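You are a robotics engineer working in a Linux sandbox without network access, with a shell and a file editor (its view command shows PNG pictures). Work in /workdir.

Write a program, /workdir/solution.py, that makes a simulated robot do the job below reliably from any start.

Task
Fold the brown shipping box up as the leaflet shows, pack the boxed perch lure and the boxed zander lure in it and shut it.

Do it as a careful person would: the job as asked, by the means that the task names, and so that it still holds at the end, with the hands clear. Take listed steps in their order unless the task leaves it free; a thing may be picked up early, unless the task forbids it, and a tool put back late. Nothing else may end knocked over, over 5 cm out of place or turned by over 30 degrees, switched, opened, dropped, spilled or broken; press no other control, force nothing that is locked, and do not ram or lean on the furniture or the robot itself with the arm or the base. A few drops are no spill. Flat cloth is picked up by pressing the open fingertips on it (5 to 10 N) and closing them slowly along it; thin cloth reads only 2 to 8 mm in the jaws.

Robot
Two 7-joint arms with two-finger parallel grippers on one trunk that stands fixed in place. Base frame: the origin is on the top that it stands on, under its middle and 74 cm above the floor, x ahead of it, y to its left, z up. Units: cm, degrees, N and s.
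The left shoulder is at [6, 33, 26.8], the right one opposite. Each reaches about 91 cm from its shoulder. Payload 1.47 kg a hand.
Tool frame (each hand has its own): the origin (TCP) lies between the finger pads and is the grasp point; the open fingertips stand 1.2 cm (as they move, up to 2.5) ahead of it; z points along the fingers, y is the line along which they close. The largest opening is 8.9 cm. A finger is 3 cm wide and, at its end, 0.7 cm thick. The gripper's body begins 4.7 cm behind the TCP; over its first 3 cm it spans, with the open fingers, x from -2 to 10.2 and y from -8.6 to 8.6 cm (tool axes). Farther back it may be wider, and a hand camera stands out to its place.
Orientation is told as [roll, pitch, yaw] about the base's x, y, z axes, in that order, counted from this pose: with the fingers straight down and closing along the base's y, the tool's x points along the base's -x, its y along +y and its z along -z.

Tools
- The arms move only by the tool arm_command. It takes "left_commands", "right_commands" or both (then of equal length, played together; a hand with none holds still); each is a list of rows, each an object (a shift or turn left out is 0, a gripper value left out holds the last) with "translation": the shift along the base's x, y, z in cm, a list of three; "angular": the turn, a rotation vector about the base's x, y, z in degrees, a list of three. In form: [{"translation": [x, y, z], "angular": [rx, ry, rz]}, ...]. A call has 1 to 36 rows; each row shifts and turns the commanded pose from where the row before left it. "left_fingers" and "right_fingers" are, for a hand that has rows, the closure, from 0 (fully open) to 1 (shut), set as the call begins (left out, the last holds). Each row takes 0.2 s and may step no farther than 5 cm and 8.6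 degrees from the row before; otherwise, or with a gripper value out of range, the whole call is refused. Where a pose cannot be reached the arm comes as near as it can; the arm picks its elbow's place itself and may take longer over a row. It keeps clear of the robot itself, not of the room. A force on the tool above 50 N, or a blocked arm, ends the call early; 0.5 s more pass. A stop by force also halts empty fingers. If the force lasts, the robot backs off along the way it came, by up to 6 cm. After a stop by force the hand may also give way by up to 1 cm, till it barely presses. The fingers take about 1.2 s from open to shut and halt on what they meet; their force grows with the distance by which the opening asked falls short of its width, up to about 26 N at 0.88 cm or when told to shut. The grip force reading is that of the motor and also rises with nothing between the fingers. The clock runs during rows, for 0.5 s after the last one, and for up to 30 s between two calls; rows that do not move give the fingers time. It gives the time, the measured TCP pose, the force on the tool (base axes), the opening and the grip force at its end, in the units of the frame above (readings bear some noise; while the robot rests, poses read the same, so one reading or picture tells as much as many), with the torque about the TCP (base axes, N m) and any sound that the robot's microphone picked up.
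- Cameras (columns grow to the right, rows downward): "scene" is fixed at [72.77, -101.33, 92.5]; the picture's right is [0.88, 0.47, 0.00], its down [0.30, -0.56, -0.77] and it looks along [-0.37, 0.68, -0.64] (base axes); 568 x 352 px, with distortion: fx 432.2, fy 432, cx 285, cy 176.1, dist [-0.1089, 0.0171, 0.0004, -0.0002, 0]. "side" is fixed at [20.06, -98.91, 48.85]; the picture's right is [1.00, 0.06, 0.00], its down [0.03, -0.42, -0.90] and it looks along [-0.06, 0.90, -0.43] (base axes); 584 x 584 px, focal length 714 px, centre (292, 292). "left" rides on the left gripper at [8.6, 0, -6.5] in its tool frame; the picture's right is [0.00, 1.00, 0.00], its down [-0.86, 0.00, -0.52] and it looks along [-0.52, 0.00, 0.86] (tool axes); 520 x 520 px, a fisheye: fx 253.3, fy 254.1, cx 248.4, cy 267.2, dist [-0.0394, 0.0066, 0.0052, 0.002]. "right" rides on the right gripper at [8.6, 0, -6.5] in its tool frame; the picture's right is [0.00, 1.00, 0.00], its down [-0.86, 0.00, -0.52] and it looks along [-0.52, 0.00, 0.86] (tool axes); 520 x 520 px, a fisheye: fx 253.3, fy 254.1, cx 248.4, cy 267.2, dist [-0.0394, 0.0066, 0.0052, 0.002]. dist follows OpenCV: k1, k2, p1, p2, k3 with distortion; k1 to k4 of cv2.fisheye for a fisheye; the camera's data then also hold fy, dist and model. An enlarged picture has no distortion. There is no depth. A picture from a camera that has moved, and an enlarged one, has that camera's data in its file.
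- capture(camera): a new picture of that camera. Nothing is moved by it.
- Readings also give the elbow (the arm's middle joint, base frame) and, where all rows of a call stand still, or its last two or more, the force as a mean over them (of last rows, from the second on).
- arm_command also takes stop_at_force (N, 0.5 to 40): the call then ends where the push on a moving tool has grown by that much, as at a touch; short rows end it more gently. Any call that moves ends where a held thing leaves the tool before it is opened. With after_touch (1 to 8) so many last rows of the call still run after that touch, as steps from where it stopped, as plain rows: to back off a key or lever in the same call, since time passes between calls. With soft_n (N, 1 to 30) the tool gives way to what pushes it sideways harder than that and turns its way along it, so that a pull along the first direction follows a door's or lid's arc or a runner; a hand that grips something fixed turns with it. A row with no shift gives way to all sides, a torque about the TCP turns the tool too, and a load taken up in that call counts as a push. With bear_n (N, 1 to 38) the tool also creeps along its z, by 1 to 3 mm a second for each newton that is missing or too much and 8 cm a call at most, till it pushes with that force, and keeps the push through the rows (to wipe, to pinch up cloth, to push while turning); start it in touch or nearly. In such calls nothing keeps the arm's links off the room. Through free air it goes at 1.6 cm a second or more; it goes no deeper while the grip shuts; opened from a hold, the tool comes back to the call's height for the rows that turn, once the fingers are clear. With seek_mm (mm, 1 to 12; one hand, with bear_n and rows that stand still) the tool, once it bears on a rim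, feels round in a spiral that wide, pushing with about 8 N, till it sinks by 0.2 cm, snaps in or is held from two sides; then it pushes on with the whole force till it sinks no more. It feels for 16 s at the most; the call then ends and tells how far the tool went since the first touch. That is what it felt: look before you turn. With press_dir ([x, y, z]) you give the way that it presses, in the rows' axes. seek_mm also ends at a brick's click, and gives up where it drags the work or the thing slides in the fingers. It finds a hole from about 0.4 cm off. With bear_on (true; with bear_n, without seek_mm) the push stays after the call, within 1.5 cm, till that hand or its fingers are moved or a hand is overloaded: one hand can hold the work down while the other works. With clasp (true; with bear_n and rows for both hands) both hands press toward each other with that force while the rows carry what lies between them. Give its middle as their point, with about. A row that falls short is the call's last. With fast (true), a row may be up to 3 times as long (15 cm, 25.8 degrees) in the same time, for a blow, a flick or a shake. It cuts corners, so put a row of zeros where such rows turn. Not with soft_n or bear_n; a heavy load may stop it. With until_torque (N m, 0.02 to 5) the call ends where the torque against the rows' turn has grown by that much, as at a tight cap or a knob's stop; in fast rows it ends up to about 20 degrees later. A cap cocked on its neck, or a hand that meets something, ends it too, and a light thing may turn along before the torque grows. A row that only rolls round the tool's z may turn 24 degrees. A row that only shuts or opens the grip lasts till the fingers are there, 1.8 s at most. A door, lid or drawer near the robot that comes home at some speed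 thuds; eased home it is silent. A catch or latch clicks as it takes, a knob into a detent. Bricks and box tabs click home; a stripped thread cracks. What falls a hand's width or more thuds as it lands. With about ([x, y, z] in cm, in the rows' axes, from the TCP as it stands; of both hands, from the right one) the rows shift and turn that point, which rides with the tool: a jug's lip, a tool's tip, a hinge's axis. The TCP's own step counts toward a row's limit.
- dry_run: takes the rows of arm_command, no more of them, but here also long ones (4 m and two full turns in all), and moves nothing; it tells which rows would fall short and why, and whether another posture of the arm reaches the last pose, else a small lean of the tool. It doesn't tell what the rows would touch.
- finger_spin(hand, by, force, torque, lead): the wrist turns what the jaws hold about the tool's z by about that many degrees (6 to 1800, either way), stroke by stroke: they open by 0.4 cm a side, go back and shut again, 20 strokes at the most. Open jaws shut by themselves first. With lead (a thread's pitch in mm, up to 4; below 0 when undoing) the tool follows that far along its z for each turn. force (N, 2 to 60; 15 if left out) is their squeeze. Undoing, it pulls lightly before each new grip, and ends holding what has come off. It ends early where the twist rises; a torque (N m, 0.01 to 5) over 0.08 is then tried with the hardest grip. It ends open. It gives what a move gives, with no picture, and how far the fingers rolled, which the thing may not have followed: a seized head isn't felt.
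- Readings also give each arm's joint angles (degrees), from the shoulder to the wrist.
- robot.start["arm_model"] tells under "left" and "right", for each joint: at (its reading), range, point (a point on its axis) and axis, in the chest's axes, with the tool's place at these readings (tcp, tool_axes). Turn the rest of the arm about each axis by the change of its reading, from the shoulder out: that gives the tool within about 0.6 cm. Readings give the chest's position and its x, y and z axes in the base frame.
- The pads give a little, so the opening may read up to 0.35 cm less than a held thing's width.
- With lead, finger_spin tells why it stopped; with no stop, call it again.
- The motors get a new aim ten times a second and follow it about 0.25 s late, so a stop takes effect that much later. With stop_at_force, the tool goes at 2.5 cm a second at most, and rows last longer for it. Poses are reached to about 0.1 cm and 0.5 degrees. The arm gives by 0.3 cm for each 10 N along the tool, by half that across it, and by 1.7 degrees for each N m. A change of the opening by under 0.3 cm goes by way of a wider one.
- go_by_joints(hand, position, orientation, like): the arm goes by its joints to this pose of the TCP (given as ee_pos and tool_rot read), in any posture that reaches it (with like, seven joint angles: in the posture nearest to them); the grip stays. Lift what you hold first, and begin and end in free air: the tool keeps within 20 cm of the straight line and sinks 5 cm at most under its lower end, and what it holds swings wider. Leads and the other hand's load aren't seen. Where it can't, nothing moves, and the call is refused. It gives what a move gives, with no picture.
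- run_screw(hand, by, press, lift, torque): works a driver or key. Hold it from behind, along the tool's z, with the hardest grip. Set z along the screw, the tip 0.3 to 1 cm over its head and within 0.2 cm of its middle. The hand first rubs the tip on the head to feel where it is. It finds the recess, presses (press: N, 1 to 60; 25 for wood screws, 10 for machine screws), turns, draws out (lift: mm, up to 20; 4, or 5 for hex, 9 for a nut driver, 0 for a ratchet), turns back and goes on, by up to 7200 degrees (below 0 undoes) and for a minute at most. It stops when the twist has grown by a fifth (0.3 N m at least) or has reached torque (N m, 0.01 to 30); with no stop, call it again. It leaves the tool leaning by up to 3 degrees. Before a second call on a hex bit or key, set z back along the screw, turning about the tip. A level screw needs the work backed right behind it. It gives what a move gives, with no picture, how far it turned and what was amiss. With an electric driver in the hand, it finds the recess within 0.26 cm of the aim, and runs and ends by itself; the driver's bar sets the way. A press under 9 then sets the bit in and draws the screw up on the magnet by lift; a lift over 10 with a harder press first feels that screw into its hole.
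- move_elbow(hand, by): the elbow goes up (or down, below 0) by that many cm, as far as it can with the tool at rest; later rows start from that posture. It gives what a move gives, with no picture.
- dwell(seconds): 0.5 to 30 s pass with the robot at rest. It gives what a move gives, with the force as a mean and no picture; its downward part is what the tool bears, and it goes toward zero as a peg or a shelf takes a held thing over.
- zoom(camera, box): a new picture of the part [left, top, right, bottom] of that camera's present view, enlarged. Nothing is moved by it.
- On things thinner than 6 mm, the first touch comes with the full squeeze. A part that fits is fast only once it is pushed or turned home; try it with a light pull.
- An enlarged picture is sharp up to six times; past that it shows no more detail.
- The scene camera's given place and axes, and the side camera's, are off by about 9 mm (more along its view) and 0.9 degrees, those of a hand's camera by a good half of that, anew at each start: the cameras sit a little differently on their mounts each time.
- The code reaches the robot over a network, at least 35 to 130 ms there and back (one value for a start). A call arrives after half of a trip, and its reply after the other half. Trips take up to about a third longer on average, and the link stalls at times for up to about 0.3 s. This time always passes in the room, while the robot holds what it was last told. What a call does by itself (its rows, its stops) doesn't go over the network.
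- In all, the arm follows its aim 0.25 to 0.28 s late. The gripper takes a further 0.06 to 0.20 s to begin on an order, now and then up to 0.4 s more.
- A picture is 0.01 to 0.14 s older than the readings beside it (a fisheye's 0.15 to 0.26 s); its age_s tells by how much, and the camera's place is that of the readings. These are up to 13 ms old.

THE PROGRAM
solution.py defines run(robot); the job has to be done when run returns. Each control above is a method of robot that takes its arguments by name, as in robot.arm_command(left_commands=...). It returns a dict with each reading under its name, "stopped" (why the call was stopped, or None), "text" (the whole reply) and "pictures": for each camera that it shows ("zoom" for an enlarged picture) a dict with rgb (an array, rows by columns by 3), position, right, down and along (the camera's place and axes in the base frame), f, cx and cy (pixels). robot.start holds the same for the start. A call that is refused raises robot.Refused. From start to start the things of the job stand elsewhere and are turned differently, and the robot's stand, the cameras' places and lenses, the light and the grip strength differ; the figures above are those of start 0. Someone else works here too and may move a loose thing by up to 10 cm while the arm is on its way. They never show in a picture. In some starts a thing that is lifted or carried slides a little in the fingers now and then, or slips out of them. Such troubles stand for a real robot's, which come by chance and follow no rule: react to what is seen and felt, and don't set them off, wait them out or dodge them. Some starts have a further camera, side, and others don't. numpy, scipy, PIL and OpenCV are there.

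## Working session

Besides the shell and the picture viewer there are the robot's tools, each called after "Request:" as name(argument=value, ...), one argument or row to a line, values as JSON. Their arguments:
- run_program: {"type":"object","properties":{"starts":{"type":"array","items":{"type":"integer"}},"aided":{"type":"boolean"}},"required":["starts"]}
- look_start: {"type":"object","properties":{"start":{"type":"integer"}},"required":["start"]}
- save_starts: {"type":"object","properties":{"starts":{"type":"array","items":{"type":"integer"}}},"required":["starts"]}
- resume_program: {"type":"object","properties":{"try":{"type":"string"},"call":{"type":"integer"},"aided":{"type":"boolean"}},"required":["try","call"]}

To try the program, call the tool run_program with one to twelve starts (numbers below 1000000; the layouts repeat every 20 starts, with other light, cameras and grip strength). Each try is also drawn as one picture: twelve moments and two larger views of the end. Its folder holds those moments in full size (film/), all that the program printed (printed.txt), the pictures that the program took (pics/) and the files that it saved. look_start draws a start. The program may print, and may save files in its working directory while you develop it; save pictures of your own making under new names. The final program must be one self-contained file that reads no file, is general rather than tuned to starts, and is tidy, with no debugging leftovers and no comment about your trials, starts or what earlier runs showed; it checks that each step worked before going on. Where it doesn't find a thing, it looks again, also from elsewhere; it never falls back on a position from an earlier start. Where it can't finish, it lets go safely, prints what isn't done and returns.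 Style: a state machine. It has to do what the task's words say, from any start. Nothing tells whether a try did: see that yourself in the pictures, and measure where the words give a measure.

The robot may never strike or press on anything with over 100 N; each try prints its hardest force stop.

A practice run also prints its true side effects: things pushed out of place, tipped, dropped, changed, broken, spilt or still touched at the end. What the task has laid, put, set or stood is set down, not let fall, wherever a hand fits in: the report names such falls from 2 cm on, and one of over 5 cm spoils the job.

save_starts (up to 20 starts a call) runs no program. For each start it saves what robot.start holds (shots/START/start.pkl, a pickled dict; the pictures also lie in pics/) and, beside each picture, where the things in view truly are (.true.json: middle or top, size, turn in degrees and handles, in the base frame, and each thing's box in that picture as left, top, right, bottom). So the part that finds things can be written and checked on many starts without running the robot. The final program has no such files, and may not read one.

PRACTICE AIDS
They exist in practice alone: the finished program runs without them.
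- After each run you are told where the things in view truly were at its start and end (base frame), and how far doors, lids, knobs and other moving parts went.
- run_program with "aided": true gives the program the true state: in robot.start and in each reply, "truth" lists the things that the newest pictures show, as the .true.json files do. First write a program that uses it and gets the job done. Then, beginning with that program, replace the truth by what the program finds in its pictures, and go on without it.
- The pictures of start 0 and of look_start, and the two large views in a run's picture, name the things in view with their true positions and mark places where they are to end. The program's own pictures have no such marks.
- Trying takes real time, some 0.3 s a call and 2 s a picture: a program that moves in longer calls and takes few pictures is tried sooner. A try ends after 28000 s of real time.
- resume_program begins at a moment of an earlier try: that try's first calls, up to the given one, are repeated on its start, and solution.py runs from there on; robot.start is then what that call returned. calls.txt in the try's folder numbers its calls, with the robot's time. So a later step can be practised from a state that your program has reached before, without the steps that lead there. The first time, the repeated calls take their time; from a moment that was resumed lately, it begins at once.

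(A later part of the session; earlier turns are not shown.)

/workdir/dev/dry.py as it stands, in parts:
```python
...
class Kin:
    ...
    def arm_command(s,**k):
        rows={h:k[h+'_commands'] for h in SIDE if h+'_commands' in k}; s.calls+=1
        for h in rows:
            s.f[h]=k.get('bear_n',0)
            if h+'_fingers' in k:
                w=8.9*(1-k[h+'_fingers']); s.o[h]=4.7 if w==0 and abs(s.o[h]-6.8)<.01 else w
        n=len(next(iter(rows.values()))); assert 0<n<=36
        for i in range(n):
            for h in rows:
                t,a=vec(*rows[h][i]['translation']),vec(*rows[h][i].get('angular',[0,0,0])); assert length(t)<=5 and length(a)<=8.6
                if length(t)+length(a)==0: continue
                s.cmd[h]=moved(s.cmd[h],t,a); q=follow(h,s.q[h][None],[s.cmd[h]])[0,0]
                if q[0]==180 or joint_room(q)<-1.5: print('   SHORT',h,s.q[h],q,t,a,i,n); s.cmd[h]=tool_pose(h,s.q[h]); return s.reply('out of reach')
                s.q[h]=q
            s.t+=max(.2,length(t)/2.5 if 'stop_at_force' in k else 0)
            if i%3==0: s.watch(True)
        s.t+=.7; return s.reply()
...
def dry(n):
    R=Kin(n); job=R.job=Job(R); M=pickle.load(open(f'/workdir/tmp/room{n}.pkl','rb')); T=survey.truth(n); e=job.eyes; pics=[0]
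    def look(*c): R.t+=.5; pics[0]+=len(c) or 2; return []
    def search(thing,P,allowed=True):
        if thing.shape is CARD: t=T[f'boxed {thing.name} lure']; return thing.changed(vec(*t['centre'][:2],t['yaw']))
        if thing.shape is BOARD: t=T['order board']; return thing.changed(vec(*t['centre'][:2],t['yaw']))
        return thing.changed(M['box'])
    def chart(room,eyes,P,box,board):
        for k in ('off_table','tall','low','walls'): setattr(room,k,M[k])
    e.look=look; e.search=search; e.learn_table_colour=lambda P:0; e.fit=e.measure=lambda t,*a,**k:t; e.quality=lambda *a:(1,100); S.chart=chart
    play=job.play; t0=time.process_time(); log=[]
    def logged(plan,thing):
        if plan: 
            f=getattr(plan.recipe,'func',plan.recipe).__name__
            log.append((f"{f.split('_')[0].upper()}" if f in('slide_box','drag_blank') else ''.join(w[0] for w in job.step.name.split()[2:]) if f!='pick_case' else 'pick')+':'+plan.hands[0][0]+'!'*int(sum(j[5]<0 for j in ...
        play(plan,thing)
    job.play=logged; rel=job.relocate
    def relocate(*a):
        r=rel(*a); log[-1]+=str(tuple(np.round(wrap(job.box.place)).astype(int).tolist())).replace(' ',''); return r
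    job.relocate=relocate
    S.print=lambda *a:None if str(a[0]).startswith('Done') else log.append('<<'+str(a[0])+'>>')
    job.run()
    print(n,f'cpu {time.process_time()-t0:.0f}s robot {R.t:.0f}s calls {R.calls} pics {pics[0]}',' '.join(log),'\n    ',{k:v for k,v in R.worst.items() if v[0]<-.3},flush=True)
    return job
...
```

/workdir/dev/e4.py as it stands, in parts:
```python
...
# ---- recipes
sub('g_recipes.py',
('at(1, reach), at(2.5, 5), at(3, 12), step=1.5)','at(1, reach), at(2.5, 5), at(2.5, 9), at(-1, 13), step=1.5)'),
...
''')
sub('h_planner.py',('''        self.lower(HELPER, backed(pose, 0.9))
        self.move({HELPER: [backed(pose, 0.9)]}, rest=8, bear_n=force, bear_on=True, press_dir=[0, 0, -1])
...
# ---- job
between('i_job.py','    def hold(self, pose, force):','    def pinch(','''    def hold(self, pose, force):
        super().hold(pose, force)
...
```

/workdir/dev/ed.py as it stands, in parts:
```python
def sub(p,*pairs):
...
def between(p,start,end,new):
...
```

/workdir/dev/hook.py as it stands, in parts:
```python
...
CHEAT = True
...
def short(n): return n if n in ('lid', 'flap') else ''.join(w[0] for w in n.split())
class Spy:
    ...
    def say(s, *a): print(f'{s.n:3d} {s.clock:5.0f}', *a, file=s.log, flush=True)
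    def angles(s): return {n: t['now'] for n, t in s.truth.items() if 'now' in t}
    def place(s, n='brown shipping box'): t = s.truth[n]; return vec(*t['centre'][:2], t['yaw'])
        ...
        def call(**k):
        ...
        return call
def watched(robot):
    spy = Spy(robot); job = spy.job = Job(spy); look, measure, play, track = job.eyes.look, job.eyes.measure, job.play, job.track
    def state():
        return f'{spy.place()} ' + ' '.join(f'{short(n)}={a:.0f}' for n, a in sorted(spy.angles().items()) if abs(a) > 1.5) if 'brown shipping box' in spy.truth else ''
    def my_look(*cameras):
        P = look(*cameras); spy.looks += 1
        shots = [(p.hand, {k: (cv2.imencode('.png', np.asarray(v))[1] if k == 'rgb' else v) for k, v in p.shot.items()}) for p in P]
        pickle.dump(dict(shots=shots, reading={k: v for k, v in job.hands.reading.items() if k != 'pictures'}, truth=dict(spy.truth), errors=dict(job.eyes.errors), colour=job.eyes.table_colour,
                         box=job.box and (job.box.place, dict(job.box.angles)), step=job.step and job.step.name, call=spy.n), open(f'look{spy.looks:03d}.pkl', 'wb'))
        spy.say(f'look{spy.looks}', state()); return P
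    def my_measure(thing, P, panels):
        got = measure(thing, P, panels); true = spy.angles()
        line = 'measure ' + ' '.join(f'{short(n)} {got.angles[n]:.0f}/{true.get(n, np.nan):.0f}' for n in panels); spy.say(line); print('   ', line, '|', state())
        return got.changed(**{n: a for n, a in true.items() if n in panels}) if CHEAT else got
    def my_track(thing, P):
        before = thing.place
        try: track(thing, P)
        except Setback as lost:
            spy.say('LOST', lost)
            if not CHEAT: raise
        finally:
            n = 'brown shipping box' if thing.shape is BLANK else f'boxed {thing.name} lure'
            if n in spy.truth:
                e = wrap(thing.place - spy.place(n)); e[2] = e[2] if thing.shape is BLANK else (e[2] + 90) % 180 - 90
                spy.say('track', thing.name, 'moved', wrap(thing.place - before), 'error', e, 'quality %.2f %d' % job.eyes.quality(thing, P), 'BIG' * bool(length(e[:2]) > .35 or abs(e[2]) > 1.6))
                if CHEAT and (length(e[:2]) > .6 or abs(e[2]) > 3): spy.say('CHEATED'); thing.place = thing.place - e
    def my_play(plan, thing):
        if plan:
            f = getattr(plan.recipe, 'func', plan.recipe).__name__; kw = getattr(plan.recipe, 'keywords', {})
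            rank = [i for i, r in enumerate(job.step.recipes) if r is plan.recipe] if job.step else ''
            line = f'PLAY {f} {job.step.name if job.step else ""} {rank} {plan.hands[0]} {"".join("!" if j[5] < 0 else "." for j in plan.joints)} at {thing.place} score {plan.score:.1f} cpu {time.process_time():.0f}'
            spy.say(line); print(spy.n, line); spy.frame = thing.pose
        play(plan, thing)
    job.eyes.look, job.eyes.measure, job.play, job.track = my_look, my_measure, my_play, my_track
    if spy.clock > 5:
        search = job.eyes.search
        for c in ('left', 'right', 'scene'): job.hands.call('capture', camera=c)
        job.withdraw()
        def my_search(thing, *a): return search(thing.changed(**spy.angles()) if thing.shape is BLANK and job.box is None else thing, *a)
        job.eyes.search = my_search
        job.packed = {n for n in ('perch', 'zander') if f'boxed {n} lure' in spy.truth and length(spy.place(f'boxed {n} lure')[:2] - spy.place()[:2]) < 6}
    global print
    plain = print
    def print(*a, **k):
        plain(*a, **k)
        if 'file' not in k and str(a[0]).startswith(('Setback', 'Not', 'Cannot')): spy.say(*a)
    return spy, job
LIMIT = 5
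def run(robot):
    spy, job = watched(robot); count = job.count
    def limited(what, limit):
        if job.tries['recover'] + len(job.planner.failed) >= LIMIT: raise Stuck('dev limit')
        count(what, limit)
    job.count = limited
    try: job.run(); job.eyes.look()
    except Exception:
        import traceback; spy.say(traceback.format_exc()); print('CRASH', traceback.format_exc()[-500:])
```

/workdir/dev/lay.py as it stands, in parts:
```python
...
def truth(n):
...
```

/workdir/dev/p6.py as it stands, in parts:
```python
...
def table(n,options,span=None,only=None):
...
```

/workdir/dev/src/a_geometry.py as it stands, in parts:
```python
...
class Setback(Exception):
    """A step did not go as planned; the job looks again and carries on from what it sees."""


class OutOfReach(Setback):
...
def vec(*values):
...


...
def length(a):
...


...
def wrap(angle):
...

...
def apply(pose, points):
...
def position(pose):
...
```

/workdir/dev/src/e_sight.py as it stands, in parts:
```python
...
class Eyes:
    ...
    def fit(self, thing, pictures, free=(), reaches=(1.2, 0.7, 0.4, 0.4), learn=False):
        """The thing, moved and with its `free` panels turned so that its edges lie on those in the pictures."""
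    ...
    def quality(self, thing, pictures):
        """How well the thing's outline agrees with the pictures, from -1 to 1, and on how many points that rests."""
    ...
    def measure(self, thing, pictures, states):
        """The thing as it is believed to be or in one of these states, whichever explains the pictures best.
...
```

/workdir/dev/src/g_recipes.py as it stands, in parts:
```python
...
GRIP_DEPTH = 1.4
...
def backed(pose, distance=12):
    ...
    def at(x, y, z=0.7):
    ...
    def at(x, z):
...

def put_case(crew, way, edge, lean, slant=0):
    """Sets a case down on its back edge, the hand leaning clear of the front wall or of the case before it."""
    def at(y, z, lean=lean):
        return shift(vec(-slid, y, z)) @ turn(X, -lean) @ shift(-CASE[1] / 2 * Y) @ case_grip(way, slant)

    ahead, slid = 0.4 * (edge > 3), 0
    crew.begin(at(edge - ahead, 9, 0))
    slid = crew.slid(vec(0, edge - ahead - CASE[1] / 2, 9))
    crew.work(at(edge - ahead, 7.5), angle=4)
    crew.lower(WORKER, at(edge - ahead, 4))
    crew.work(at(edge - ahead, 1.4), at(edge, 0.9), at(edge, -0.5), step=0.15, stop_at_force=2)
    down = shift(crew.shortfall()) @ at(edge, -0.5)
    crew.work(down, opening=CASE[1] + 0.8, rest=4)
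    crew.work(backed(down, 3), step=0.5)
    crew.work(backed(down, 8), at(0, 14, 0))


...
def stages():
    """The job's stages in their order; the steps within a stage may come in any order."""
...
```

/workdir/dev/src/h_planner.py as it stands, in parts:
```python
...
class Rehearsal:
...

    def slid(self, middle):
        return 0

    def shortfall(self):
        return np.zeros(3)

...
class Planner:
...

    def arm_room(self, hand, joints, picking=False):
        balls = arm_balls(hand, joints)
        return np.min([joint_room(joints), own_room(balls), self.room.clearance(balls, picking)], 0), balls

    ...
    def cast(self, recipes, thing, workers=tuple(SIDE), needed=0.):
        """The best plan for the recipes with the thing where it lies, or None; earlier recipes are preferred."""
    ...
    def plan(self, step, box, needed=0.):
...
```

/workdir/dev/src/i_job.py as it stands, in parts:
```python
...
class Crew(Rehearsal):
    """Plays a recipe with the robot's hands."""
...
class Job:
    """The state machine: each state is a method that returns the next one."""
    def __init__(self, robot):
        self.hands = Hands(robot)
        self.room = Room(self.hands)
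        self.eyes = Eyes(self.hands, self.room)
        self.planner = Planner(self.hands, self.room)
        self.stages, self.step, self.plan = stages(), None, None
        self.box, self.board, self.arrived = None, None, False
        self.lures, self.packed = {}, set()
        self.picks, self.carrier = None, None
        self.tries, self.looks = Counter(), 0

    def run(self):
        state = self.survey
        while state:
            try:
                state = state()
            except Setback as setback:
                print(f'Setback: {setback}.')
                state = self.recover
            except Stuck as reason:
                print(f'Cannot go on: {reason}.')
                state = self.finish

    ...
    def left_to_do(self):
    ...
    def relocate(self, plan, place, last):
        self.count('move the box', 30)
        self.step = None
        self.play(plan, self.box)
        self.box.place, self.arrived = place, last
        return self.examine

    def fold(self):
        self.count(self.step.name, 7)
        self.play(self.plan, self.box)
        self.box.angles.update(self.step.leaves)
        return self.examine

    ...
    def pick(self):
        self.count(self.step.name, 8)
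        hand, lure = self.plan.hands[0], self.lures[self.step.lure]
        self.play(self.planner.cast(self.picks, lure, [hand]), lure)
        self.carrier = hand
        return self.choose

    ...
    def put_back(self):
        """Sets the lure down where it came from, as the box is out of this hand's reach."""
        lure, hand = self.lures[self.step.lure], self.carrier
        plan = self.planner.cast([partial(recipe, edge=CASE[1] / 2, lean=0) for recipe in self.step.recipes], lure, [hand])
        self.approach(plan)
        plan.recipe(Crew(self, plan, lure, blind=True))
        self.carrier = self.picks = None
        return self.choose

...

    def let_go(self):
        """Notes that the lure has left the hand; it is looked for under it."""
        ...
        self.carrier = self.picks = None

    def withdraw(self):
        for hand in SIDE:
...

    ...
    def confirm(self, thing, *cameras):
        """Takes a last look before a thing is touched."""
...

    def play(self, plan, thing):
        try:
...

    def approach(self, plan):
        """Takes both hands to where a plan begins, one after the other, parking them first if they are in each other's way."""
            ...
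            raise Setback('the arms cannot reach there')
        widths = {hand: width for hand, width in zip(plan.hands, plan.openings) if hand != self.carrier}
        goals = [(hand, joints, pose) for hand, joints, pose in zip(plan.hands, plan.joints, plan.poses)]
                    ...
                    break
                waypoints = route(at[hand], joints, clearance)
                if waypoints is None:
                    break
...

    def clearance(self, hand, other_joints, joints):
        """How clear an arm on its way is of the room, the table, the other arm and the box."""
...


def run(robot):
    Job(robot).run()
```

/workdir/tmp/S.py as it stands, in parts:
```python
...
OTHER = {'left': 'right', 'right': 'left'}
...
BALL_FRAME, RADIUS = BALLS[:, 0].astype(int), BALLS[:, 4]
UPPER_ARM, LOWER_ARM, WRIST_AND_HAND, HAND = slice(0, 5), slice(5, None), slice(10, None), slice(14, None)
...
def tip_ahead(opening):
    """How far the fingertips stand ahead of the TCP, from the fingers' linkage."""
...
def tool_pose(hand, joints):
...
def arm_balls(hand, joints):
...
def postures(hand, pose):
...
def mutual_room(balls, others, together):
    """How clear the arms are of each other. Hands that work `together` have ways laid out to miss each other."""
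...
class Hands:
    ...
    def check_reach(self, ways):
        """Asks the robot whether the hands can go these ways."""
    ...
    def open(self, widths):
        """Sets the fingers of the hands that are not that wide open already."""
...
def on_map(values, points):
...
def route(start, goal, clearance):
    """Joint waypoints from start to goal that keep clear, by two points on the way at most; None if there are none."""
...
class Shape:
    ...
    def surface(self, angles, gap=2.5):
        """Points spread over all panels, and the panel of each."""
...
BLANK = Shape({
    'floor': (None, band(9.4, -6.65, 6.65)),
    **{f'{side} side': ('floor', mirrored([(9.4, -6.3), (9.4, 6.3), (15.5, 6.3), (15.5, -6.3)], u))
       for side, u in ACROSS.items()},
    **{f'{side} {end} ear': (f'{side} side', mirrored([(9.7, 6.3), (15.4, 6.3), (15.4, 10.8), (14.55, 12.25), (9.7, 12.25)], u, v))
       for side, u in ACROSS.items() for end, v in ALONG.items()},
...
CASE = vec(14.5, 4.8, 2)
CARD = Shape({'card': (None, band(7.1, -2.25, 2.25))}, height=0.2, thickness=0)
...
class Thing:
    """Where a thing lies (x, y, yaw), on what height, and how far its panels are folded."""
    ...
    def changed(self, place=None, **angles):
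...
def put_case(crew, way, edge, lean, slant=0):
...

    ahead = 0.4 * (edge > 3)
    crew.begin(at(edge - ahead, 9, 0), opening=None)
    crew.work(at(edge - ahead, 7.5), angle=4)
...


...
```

```bash
cd /workdir/dev; cat > e5.py <<'E'
from ed import *
sub('g_recipes.py',('def put_case(crew, way, edge, lean, slant=0):','def put_case(crew, way, edge, lean, slant=0, slid=0):'),
('''    ahead, slid = 0.4 * (edge > 3), 0
''','''    ahead = 0.4 * (edge > 3)
'''),('''    slid = crew.slid(vec(0, edge - ahead - CASE[1] / 2, 9))
''',''),('at(0, 14, 0))','at(edge, 14, 0))'))
sub('h_planner.py',('''    def slid(self, middle):
        return 0

''',''))
between('i_job.py','    def slid(self, middle)','    def shortfall','')
sub('i_job.py',('''                print(f'Setback: {setback}.')
''','''                print(f'Setback: {setback}.')
                for hand in setback.hands:
                    self.planner.shun(hand, self.postures[hand])
'''),('''        self.picks, self.carrier = None, None
''','''        self.picks, self.carrier, self.postures = None, None, {}
'''),
('''        self.play(plan, self.box)
        self.box.place, self''','''        plan.recipe(self.prepare(plan, self.box))
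        self.box.place, self'''),
('''        self.play(self.plan, self.box)
        self.box.angles''','''        self.plan.recipe(self.prepare(self.plan, self.box))
        self.box.angles'''),
('''        self.play(self.planner.cast(self.picks, lure, [hand]), lure)
        self.carrier = hand
''','''        plan = self.planner.cast(self.picks, lure, [hand])
        crew = self.prepare(plan, lure)
        self.carrier = hand
        plan.recipe(crew)
'''),
('''        self.play(self.plan, self.box)
        self.let_go()
''','''        """Looks how far the lure has slid in the fingers, and sets it down in the box."""
        crew = self.prepare(self.plan, self.box)
        held = self.held()
        seen = self.eyes.fit(held, self.eyes.look(self.carrier), reaches=(2.5, 1.5, 0.7, 0.4))
        slid = (position(seen.pose) - position(held.pose)) @ self.box.pose[:3, 0]
        self.plan.recipe(crew, slid=np.clip(slid, -3, 3))
        self.let_go()
'''),('Crew(self, plan, lure, blind=True)','Crew(self, plan, lure)'))
between('i_job.py','    def let_go(self):','    def withdraw','''    def held(self):
        """The lure where it would be if it sat in the fingers as gripped."""
        pose = backed(self.hands.pose(self.carrier), -tip_ahead(CASE[1]))
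        yaw = math.degrees(math.atan2(pose[1, 0], pose[0, 0]))
        return Thing(self.left_to_do()[0][0].lure, CARD, vec(*pose[:2, 3], yaw), pose[2, 3] - CASE[2] + GRIP_DEPTH)

    def let_go(self):
        """Notes that the lure has left the hand, under which it is to be looked for."""
        lure = self.held()
        self.lures[lure.name] = replace(lure, level=0.3)
        self.carrier = self.picks = None

''')
between('i_job.py','    def play(self','    def approach','''    def prepare(self, plan, thing):
        """Brings the hands to where a plan begins, checks that it can be played and gives the crew to play it."""
        self.approach(plan)
        self.hands.check_reach(dict(zip(plan.hands, plan.ways)))
        self.confirm(thing)
        return Crew(self, plan, thing)

''')
sub('i_job.py',('''        widths = {hand: width for hand, width in zip(plan.hands, plan.openings)''','''        self.postures = dict(zip(plan.hands, plan.joints))
        widths = {hand: width for hand, width in zip(plan.hands, plan.openings)'''),
('''                waypoints = route(at[hand], joints, clearance)
''','''                waypoints = hand == self.carrier and route(at[hand], joints, partial(clearance, gently=True)) or route(at[hand], joints, clearance)
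'''))
between('i_job.py','    def clearance(self','def run(robot)','''    def clearance(self, hand, other_joints, joints, gently=False):
        """How clear an arm on its way is of the room, the table, the other arm and the box.

        A lure that is carried `gently` stays low, level and over the table.
        """
        room, balls = self.planner.arm_room(hand, joints)
        low, radius, tool = balls[..., WRIST_AND_HAND, :], RADIUS[WRIST_AND_HAND], tool_pose(hand, joints)
        if hand == self.carrier:
            low = np.concatenate([low, apply(tool, vec((5.5, 0, 2), (-5.5, 0, 2)))], -2)
            radius = np.r_[radius, 2, 2]
        gaps = low[..., 2] - 3.5
        if self.box:
            gaps = np.minimum(gaps, cKDTree(apply(self.box.pose, BLANK.surface(self.box.angles)[0])).query(low)[0] - 1)
        rooms = [room, (gaps - radius).min(-1), mutual_room(balls, arm_balls(OTHER[hand], other_joints), False)]
        if gently:
            rooms += [20 - tool[..., 2, 3], 20 * (-0.9 - tool[..., 2, 2]), -3 - on_map(self.room.off_table, position(tool))]
        return np.stack(rooms, -1)


''')
sub('a_geometry.py',('''carries on from what it sees."""
''','''carries on from what it sees."""
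    hands = ()
'''))
sub('h_planner.py',('''    def arm_room(self''','''    def shun(self, hand, joints):
        """Notes a posture from which the robot would not follow a plan."""
        self.shunned[hand] = np.vstack([self.shunned[hand], joints])

    def arm_room(self'''))
# hook
between('../hook.py','def watched(robot):','LIMIT','''def watched(robot):
    spy = Spy(robot); job = spy.job = Job(spy); look, measure, prepare, find = job.eyes.look, job.eyes.measure, job.prepare, job.eyes.find
    def state():
        lures = ' '.join(f'{n[0]}{np.round(spy.truth[k]["centre"], 1).tolist()}{spy.truth[k]["yaw"]:.0f}' for n in ('perch', 'zander') if (k := f'boxed {n} lure') in spy.truth and job.step and job.step.lure)
        return f'{spy.place()} ' + ' '.join(f'{short(n)}={a:.0f}' for n, a in sorted(spy.angles().items()) if abs(a) > 1.5) + ' ' + lures if 'brown shipping box' in spy.truth else ''
    def my_look(*cameras):
        P = look(*cameras); spy.looks += 1
        shots = [(p.hand, {k: (cv2.imencode('.png', np.asarray(v))[1] if k == 'rgb' else v) for k, v in p.shot.items()}) for p in P]
        pickle.dump(dict(shots=shots, reading={k: v for k, v in job.hands.reading.items() if k != 'pictures'}, truth=dict(spy.truth), errors=dict(job.eyes.errors), colour=job.eyes.table_colour,
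                         box=job.box and (job.box.place, dict(job.box.angles)), step=job.step and job.step.name, call=spy.n, carrier=job.carrier), open(f'look{spy.looks:03d}.pkl', 'wb'))
        spy.say(f'look{spy.looks}', state()); return P
    def my_measure(thing, P, states):
        got, lead = measure(thing, P, states); true = spy.angles(); off = max(abs(got.angles[n] - true.get(n, got.angles[n])) for n in states[0])
        line = 'measure ' + ' '.join(f'{short(n)} {got.angles[n]:.0f}/{true.get(n, np.nan):.0f}' for n in states[0]) + f' lead {lead:.0f}' + ' OFF' * (off > 8); spy.say(line)
        if off > 8: print('   ', line)
        return got, lead
    def my_find(thing, P):
        got = find(thing, P); n = 'brown shipping box' if thing.shape is BLANK else f'boxed {thing.name} lure'
        if n not in spy.truth: spy.say('find', thing.name, got and got.place, 'no truth'); return got
        true = replace(thing, place=spy.place(n), level=0 if thing.shape is BLANK else spy.truth[n]['centre'][2] - 1)
        if got is None: spy.say('LOST', thing.name, 'true quality %.2f %d' % job.eyes.quality(true, P)); bad = True
        else:
            e = wrap(got.place - true.place); e[2] = e[2] if thing.shape is BLANK else (e[2] + 90) % 180 - 90; bad = length(e[:2]) > .6 or abs(e[2]) > 3
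            spy.say('track', thing.name, 'moved', wrap(got.place - thing.place), 'error', e, f'{got.level - true.level:.1f}', 'quality %.2f %d' % job.eyes.quality(got, P), 'BIG' * bool(length(e[:2]) > .4 or abs(e[2]) > 1.6))
        if CHEAT and bad and thing.shape is CARD:
            spy.say('CHEATED'); true.place[2] = thing.place[2] + (true.place[2] - thing.place[2] + 90) % 180 - 90; return true
        return got
    def my_prepare(plan, thing):
        if plan:
            f = getattr(plan.recipe, 'func', plan.recipe).__name__
            rank = [i for i, r in enumerate(job.step.recipes) if r is plan.recipe] if job.step else ''
            line = f'PLAY {f} {job.step.name if job.step else ""} {rank} {plan.hands[0]} {"".join("!" if j[5] < 0 else "." for j in plan.joints)} at {thing.place} score {plan.score:.1f} cpu {time.process_time():.0f}'
            spy.say(line); spy.frame = thing.pose
        return prepare(plan, thing)
    job.eyes.look, job.eyes.measure, job.prepare, job.eyes.find = my_look, my_measure, my_prepare, my_find
    if spy.clock > 5:
        search = job.eyes.search
        for c in ('left', 'right', 'scene'): job.hands.call('capture', camera=c)
        job.withdraw()
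        def my_search(thing, *a): return search(thing.changed(**spy.angles()) if thing.shape is BLANK and job.box is None else thing, *a)
        job.eyes.search = my_search; job.hands.heard = 'click' * (spy.angles().get('wall top', 0) > 79)
        job.packed = {n for n in ('perch', 'zander') if f'boxed {n} lure' in spy.truth and length(spy.place(f'boxed {n} lure')[:2] - spy.place()[:2]) < 6}
    global print
    plain = print
    def print(*a, **k):
        if 'file' in k: return plain(*a, **k)
        if not str(a[0]).startswith('Done'): plain(spy.n, str(a[0])[:130], *a[1:])
        if str(a[0]).startswith(('Setback', 'Not', 'Cannot', 'The')): spy.say(*a)
    return spy, job
''')
sub('../hook.py',('''    spy, job = watched(robot); count = job.count
''','''    spy, job = watched(robot); count = job.count; ADJUST(job)
'''),('LIMIT = 5','LIMIT = 8\ndef ADJUST(job): pass'))
sub('../dry.py',("        if thing.shape is CARD: t=T[f'boxed {thing.name} lure']; return thing.changed(vec(*t['centre'][:2],t['yaw']))\n",""),
("t=T['order board']; return thing.changed(vec(*t['centre'][:2],t['yaw']))","t=T['order board']; return [thing.changed(vec(*t['centre'][:2],t['yaw']))]"),
("        return thing.changed(M['box'])\n","""        return [thing.changed(M['box'])]
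    def find(thing,P):
        if thing.shape is CARD and thing.place is job.board.place: t=T[f'boxed {thing.name} lure']; return thing.changed(vec(*t['centre'][:2],t['yaw']))
        return thing
"""),("e.fit=e.measure=lambda t,*a,**k:t;","e.fit=lambda t,*a,**k:t; e.measure=lambda t,*a:(t,99); e.find=find; job.hands.heard='click';"),
("play=job.play;","play=job.prepare;"),("        play(plan,thing)\n    job.play=logged","        return play(plan,thing)\n    job.prepare=logged"),
("s.o[h]=4.7 if w==0 and abs(s.o[h]-6.8)<.01 else w","s.o[h]=w if w>0 else {6.8:4.7,6.5:.9,2.6:.3,3.6:.3}.get(round(s.o[h],1),0)"),
("s.f[h]=k.get('bear_n',0)","s.f[h]=k.get('bear_n',0)"))
E
python3 e5.py; cat > x5.py <<'E'
def ADJUST(job):
    job.stages = job.stages[5:7]
E
python3 p4.py | cut -c1-150 > ../tmp/p4.txt; grep -i "front wall  \|side   \|wing  \|flap  \|lure" ../tmp/p4.txt | awk '{print substr($0,1,120)}' | head -50; (python3 dry.py 15 > ../tmp/d15.txt 2>&1 &) ; python3 dry.py 0; cat ../tmp/d15.txt
```

```text
raise the right side         0 hands 4.7@12/21 | W box 14.7@12 left side [-5.6 -1.3 -8.3] | H box 1.4@4 left side [ 2.3 
raise the right side         1 hands 1.9@12/21 | W box 14.4@12 left side [-5.6  1.3 -8.3] | H box 1.9@4 left side [-0.8 
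raise the right side         2 hands 2.4@12/21 | W box 14.4@12 left side [-5.6  1.3 -8.3] | H box 0.2@4 left side [ 0.8 
raise the right side         3 hands 2.4@12/21 | W box 14.7@12 left side [-5.6 -1.3 -8.3] | H box 0.2@4 left side [-0.8 
raise the right side         4 hands 1.9@12/21 | W box 14.4@12 left side [-5.6 -1.3 -8.3] | H box 1.9@4 left side [-0.8 
raise the right side         5 hands 2.4@12/21 | W box 14.4@12 left side [-5.6 -1.3 -8.3] | H box 0.2@4 left side [ 0.8 
raise the right side         6 hands 2.4@12/21 | W box 14.7@12 left side [-5.6 -1.3 -8.3] | H box 0.2@4 left side [-0.8 
raise the left side          0 hands 4.7@12/21 | W box 14.7@12 right side [-5.6 -1.3 -8.3] | H box 1.4@4 right side [ 2.
raise the left side          1 hands 1.9@12/21 | W box 14.4@12 right side [-5.6 -1.3 -8.3] | H box 1.9@4 right side [-0.
raise the left side          2 hands 2.4@12/21 | W box 14.4@12 right side [-5.6 -1.3 -8.3] | H box 0.2@4 right side [ 0.
raise the left side          3 hands 2.4@12/21 | W box 14.7@12 right side [-5.6 -1.3 -8.3] | H box 0.2@4 right side [-0.
raise the left side          4 hands 1.9@12/21 | W box 14.4@12 right side [-5.6  1.3 -8.3] | H box 1.9@4 right side [-0.
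raise the left side          5 hands 2.4@12/21 | W box 14.4@12 right side [-5.6  1.3 -8.3] | H box 0.2@4 right side [ 0.
raise the left side          6 hands 2.4@12/21 | W box 14.7@12 right side [-5.6 -1.3 -8.3] | H box 0.2@4 right side [-0.
fold the front wall          0 hands 0.2@24/43 | W box 0.7@23 right front ear [ 0.8 -3.5 -2.8] | H box 0.1@4 left back e
fold the front wall          1 hands 0.5@24/43 | W box 0.7@23 right front ear [ 0.8 -3.5 -2.8] | H box 1.2@2 left back e
fold the front wall          2 hands 0.2@24/43 | W box 0.7@23 right front ear [ 0.8 -3.5 -2.8] | H box 0.1@4 left back e
fold the front wall          3 hands 0.5@24/43 | W box 0.7@23 right front ear [ 0.8 -3.5 -2.8] | H box 1.2@2 left back e
fold the front wall          4 hands 0.2@24/43 | W box 0.7@23 left front ear [ 0.8  3.5 -2.8] | H box 0.1@4 right back e
fold the front wall          5 hands 0.5@24/43 | W box 0.7@23 left front ear [ 0.8  3.5 -2.8] | H box 1.2@2 right back e
fold the front wall          6 hands 0.2@24/43 | W box 0.7@23 left front ear [ 0.8  3.5 -2.8] | H box 0.1@4 right back e
fold the front wall          7 hands 0.5@24/43 | W box 0.7@23 left front ear [ 0.8  3.5 -2.8] | H box 1.2@2 right back e
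crease the right wing        0 hands 4.6@11/20 | W box 2.6@11 flap [-0.3 -4.  -3. ] | H box 1.2@17 left wing [ 1.6 -0.7 
crease the right wing        1 hands 1.1@11/20 | W box 3.5@11 flap [ 0.3 -1.4  1.7] | H box 1.3@4 left wing [-0.8  5.1 -
crease the right wing        2 hands 2.4@11/20 | W box 3.5@11 flap [ 0.3 -1.4  1.7] | H box 0.6@4 left wing [ 0.3  4.  -
crease the right wing        3 hands 2.4@11/20 | W box 2.6@11 flap [-0.3 -4.  -3. ] | H box 0.4@4 left wing [-0.8  4.6 -
crease the right wing        4 hands 2.7@11/20 | W box 1.2@11 flap [-0.8 -4.  -3. ] | H box 1.4@4 left wing [-0.3 -5.1 -
crease the right wing        5 hands 2.4@11/20 | W box 1.2@11 flap [-0.8 -4.  -3. ] | H box 0.4@4 left wing [ 0.8 -4.6 -
crease the right wing        6 hands 2.4@11/20 | W box 2.6@11 flap [-0.3 -4.  -3. ] | H box 0.6@4 left wing [-0.3 -4.  -
crease the left wing         0 hands 4.6@11/20 | W box 2.6@11 flap [-0.3  4.  -3. ] | H box 1.2@17 right wing [1.6 0.7 1
crease the left wing         1 hands 1.1@11/20 | W box 3.5@11 flap [0.3 1.4 1.7] | H box 1.3@4 right wing [-0.8 -5.1 -3.
crease the left wing         2 hands 2.4@11/20 | W box 3.5@11 flap [0.3 1.4 1.7] | H box 0.6@4 right wing [ 0.3 -4.  -3.
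crease the left wing         3 hands 2.4@11/20 | W box 2.6@11 flap [-0.3  4.  -3. ] | H box 0.4@4 right wing [-0.8 -4.6 
crease the left wing         4 hands 2.7@11/20 | W box 1.2@11 flap [-0.8  4.  -3. ] | H box 1.4@4 right wing [-0.3  5.1 
crease the left wing         5 hands 2.4@11/20 | W box 1.2@11 flap [-0.8  4.  -3. ] | H box 0.4@4 right wing [ 0.8  4.6 
crease the left wing         6 hands 2.4@11/20 | W box 2.6@11 flap [-0.3  4.  -3. ] | H box 0.6@4 right wing [-0.3  4.  
crease the flap              0 hands 3.3@10/18 | W box 5.4@10 left wing [-0.8 -4.6 -3.3] | H box 2.8@4 right back ear [ 
crease the flap              1 hands 3.5@10/18 | W box 5.4@10 left wing [-0.8 -4.6 -3.3] | H box 2.6@4 right back ear [ 
crease the flap              2 hands 3.3@10/18 | W box 5.4@10 right wing [-0.8  4.6 -3.3] | H box 2.8@4 left back ear [ 
crease the flap              3 hands 3.5@10/18 | W box 5.4@10 right wing [-0.8  4.6 -3.3] | H box 2.6@4 right back ear [
pack the perch lure          0  | W box 2.9@4 inner wall [-0.3  1.4  1.7]
pack the perch lure          1  | W box 2.9@4 inner wall [-0.3 -1.4  1.7]
pack the zander lure         0  | W box 1.7@4 back wall [-0.8 -5.1 -3.6]
pack the zander lure         1  | W box 1.7@4 back wall [-0.8  5.1 -3.6]
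0 cpu 165s robot 954s calls 340 pics 109 DRAG:l(27,-12,-180) ls:r SLIDE:l(33,-9,110) rs:l rfei:l lfei:r SLIDE:l(30,-12,-70) lbei:l SLIDE:l(30,-9,-60) rbei:r SLIDE:r(33,-18,10) fw:r rw:l SLIDE:l(33,6,-180) lw:r f:r bw:r pick:l! pl:l pick:l! zl:l SLIDE:l(30,0,-180) l:r <<The box is folded, packed and shut.>> 
     {}
```

```bash
cd /workdir; ls; ls dev; wc -l dev/src/*; cat tmp/d15.txt | tail -20
```

```text
__pycache__
dev
pics
runs
shots
solution.py
start0
tmp
build.sh
dry.py
e1.py
e10.py
e11.py
e12.py
e13.py
e14.py
e15.py
e16.py
e17.py
e18.py
e19.py
e2.py
e20.py
e21.py
e22.py
e23.py
e24.py
e25.py
e26.py
e3.py
e4.py
e5.py
e6.py
e7.py
e8.py
e9.py
ed.py
f1.py
f2.py
f3.py
f4.py
f5.py
f6.py
fake.py
hook.py
ik.py
k1.py
kin.py
lay.py
lib.py
looks.py
mk.sh
mkonly.sh
offline.py
p1.py
p10.py
p11.py
p12.py
p13.py
p14.py
p15.py
p2.py
p3.py
p4.py
p5.py
p6.py
p7.py
p8.py
p9.py
q1.py
q2.py
r1.py
r2.py
r3.py
r4.py
s1.py
sim.py
src
survey.py
t1.py
t2.py
t3.py
v1.py
v10.py
v11.py
v2.py
v3.py
v4.py
v5.py
v6.py
v7.py
v8.py
v9.py
vis0.py
x1.py
x2.py
x3.py
x4.py
x5.py
xh.py
  140 dev/src/a_geometry.py
  240 dev/src/b_arm.py
   86 dev/src/c_room.py
  115 dev/src/d_things.py
  290 dev/src/e_sight.py
   50 dev/src/f_survey.py
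  340 dev/src/g_recipes.py
  283 dev/src/h_planner.py
  376 dev/src/i_job.py
 1920 total
```

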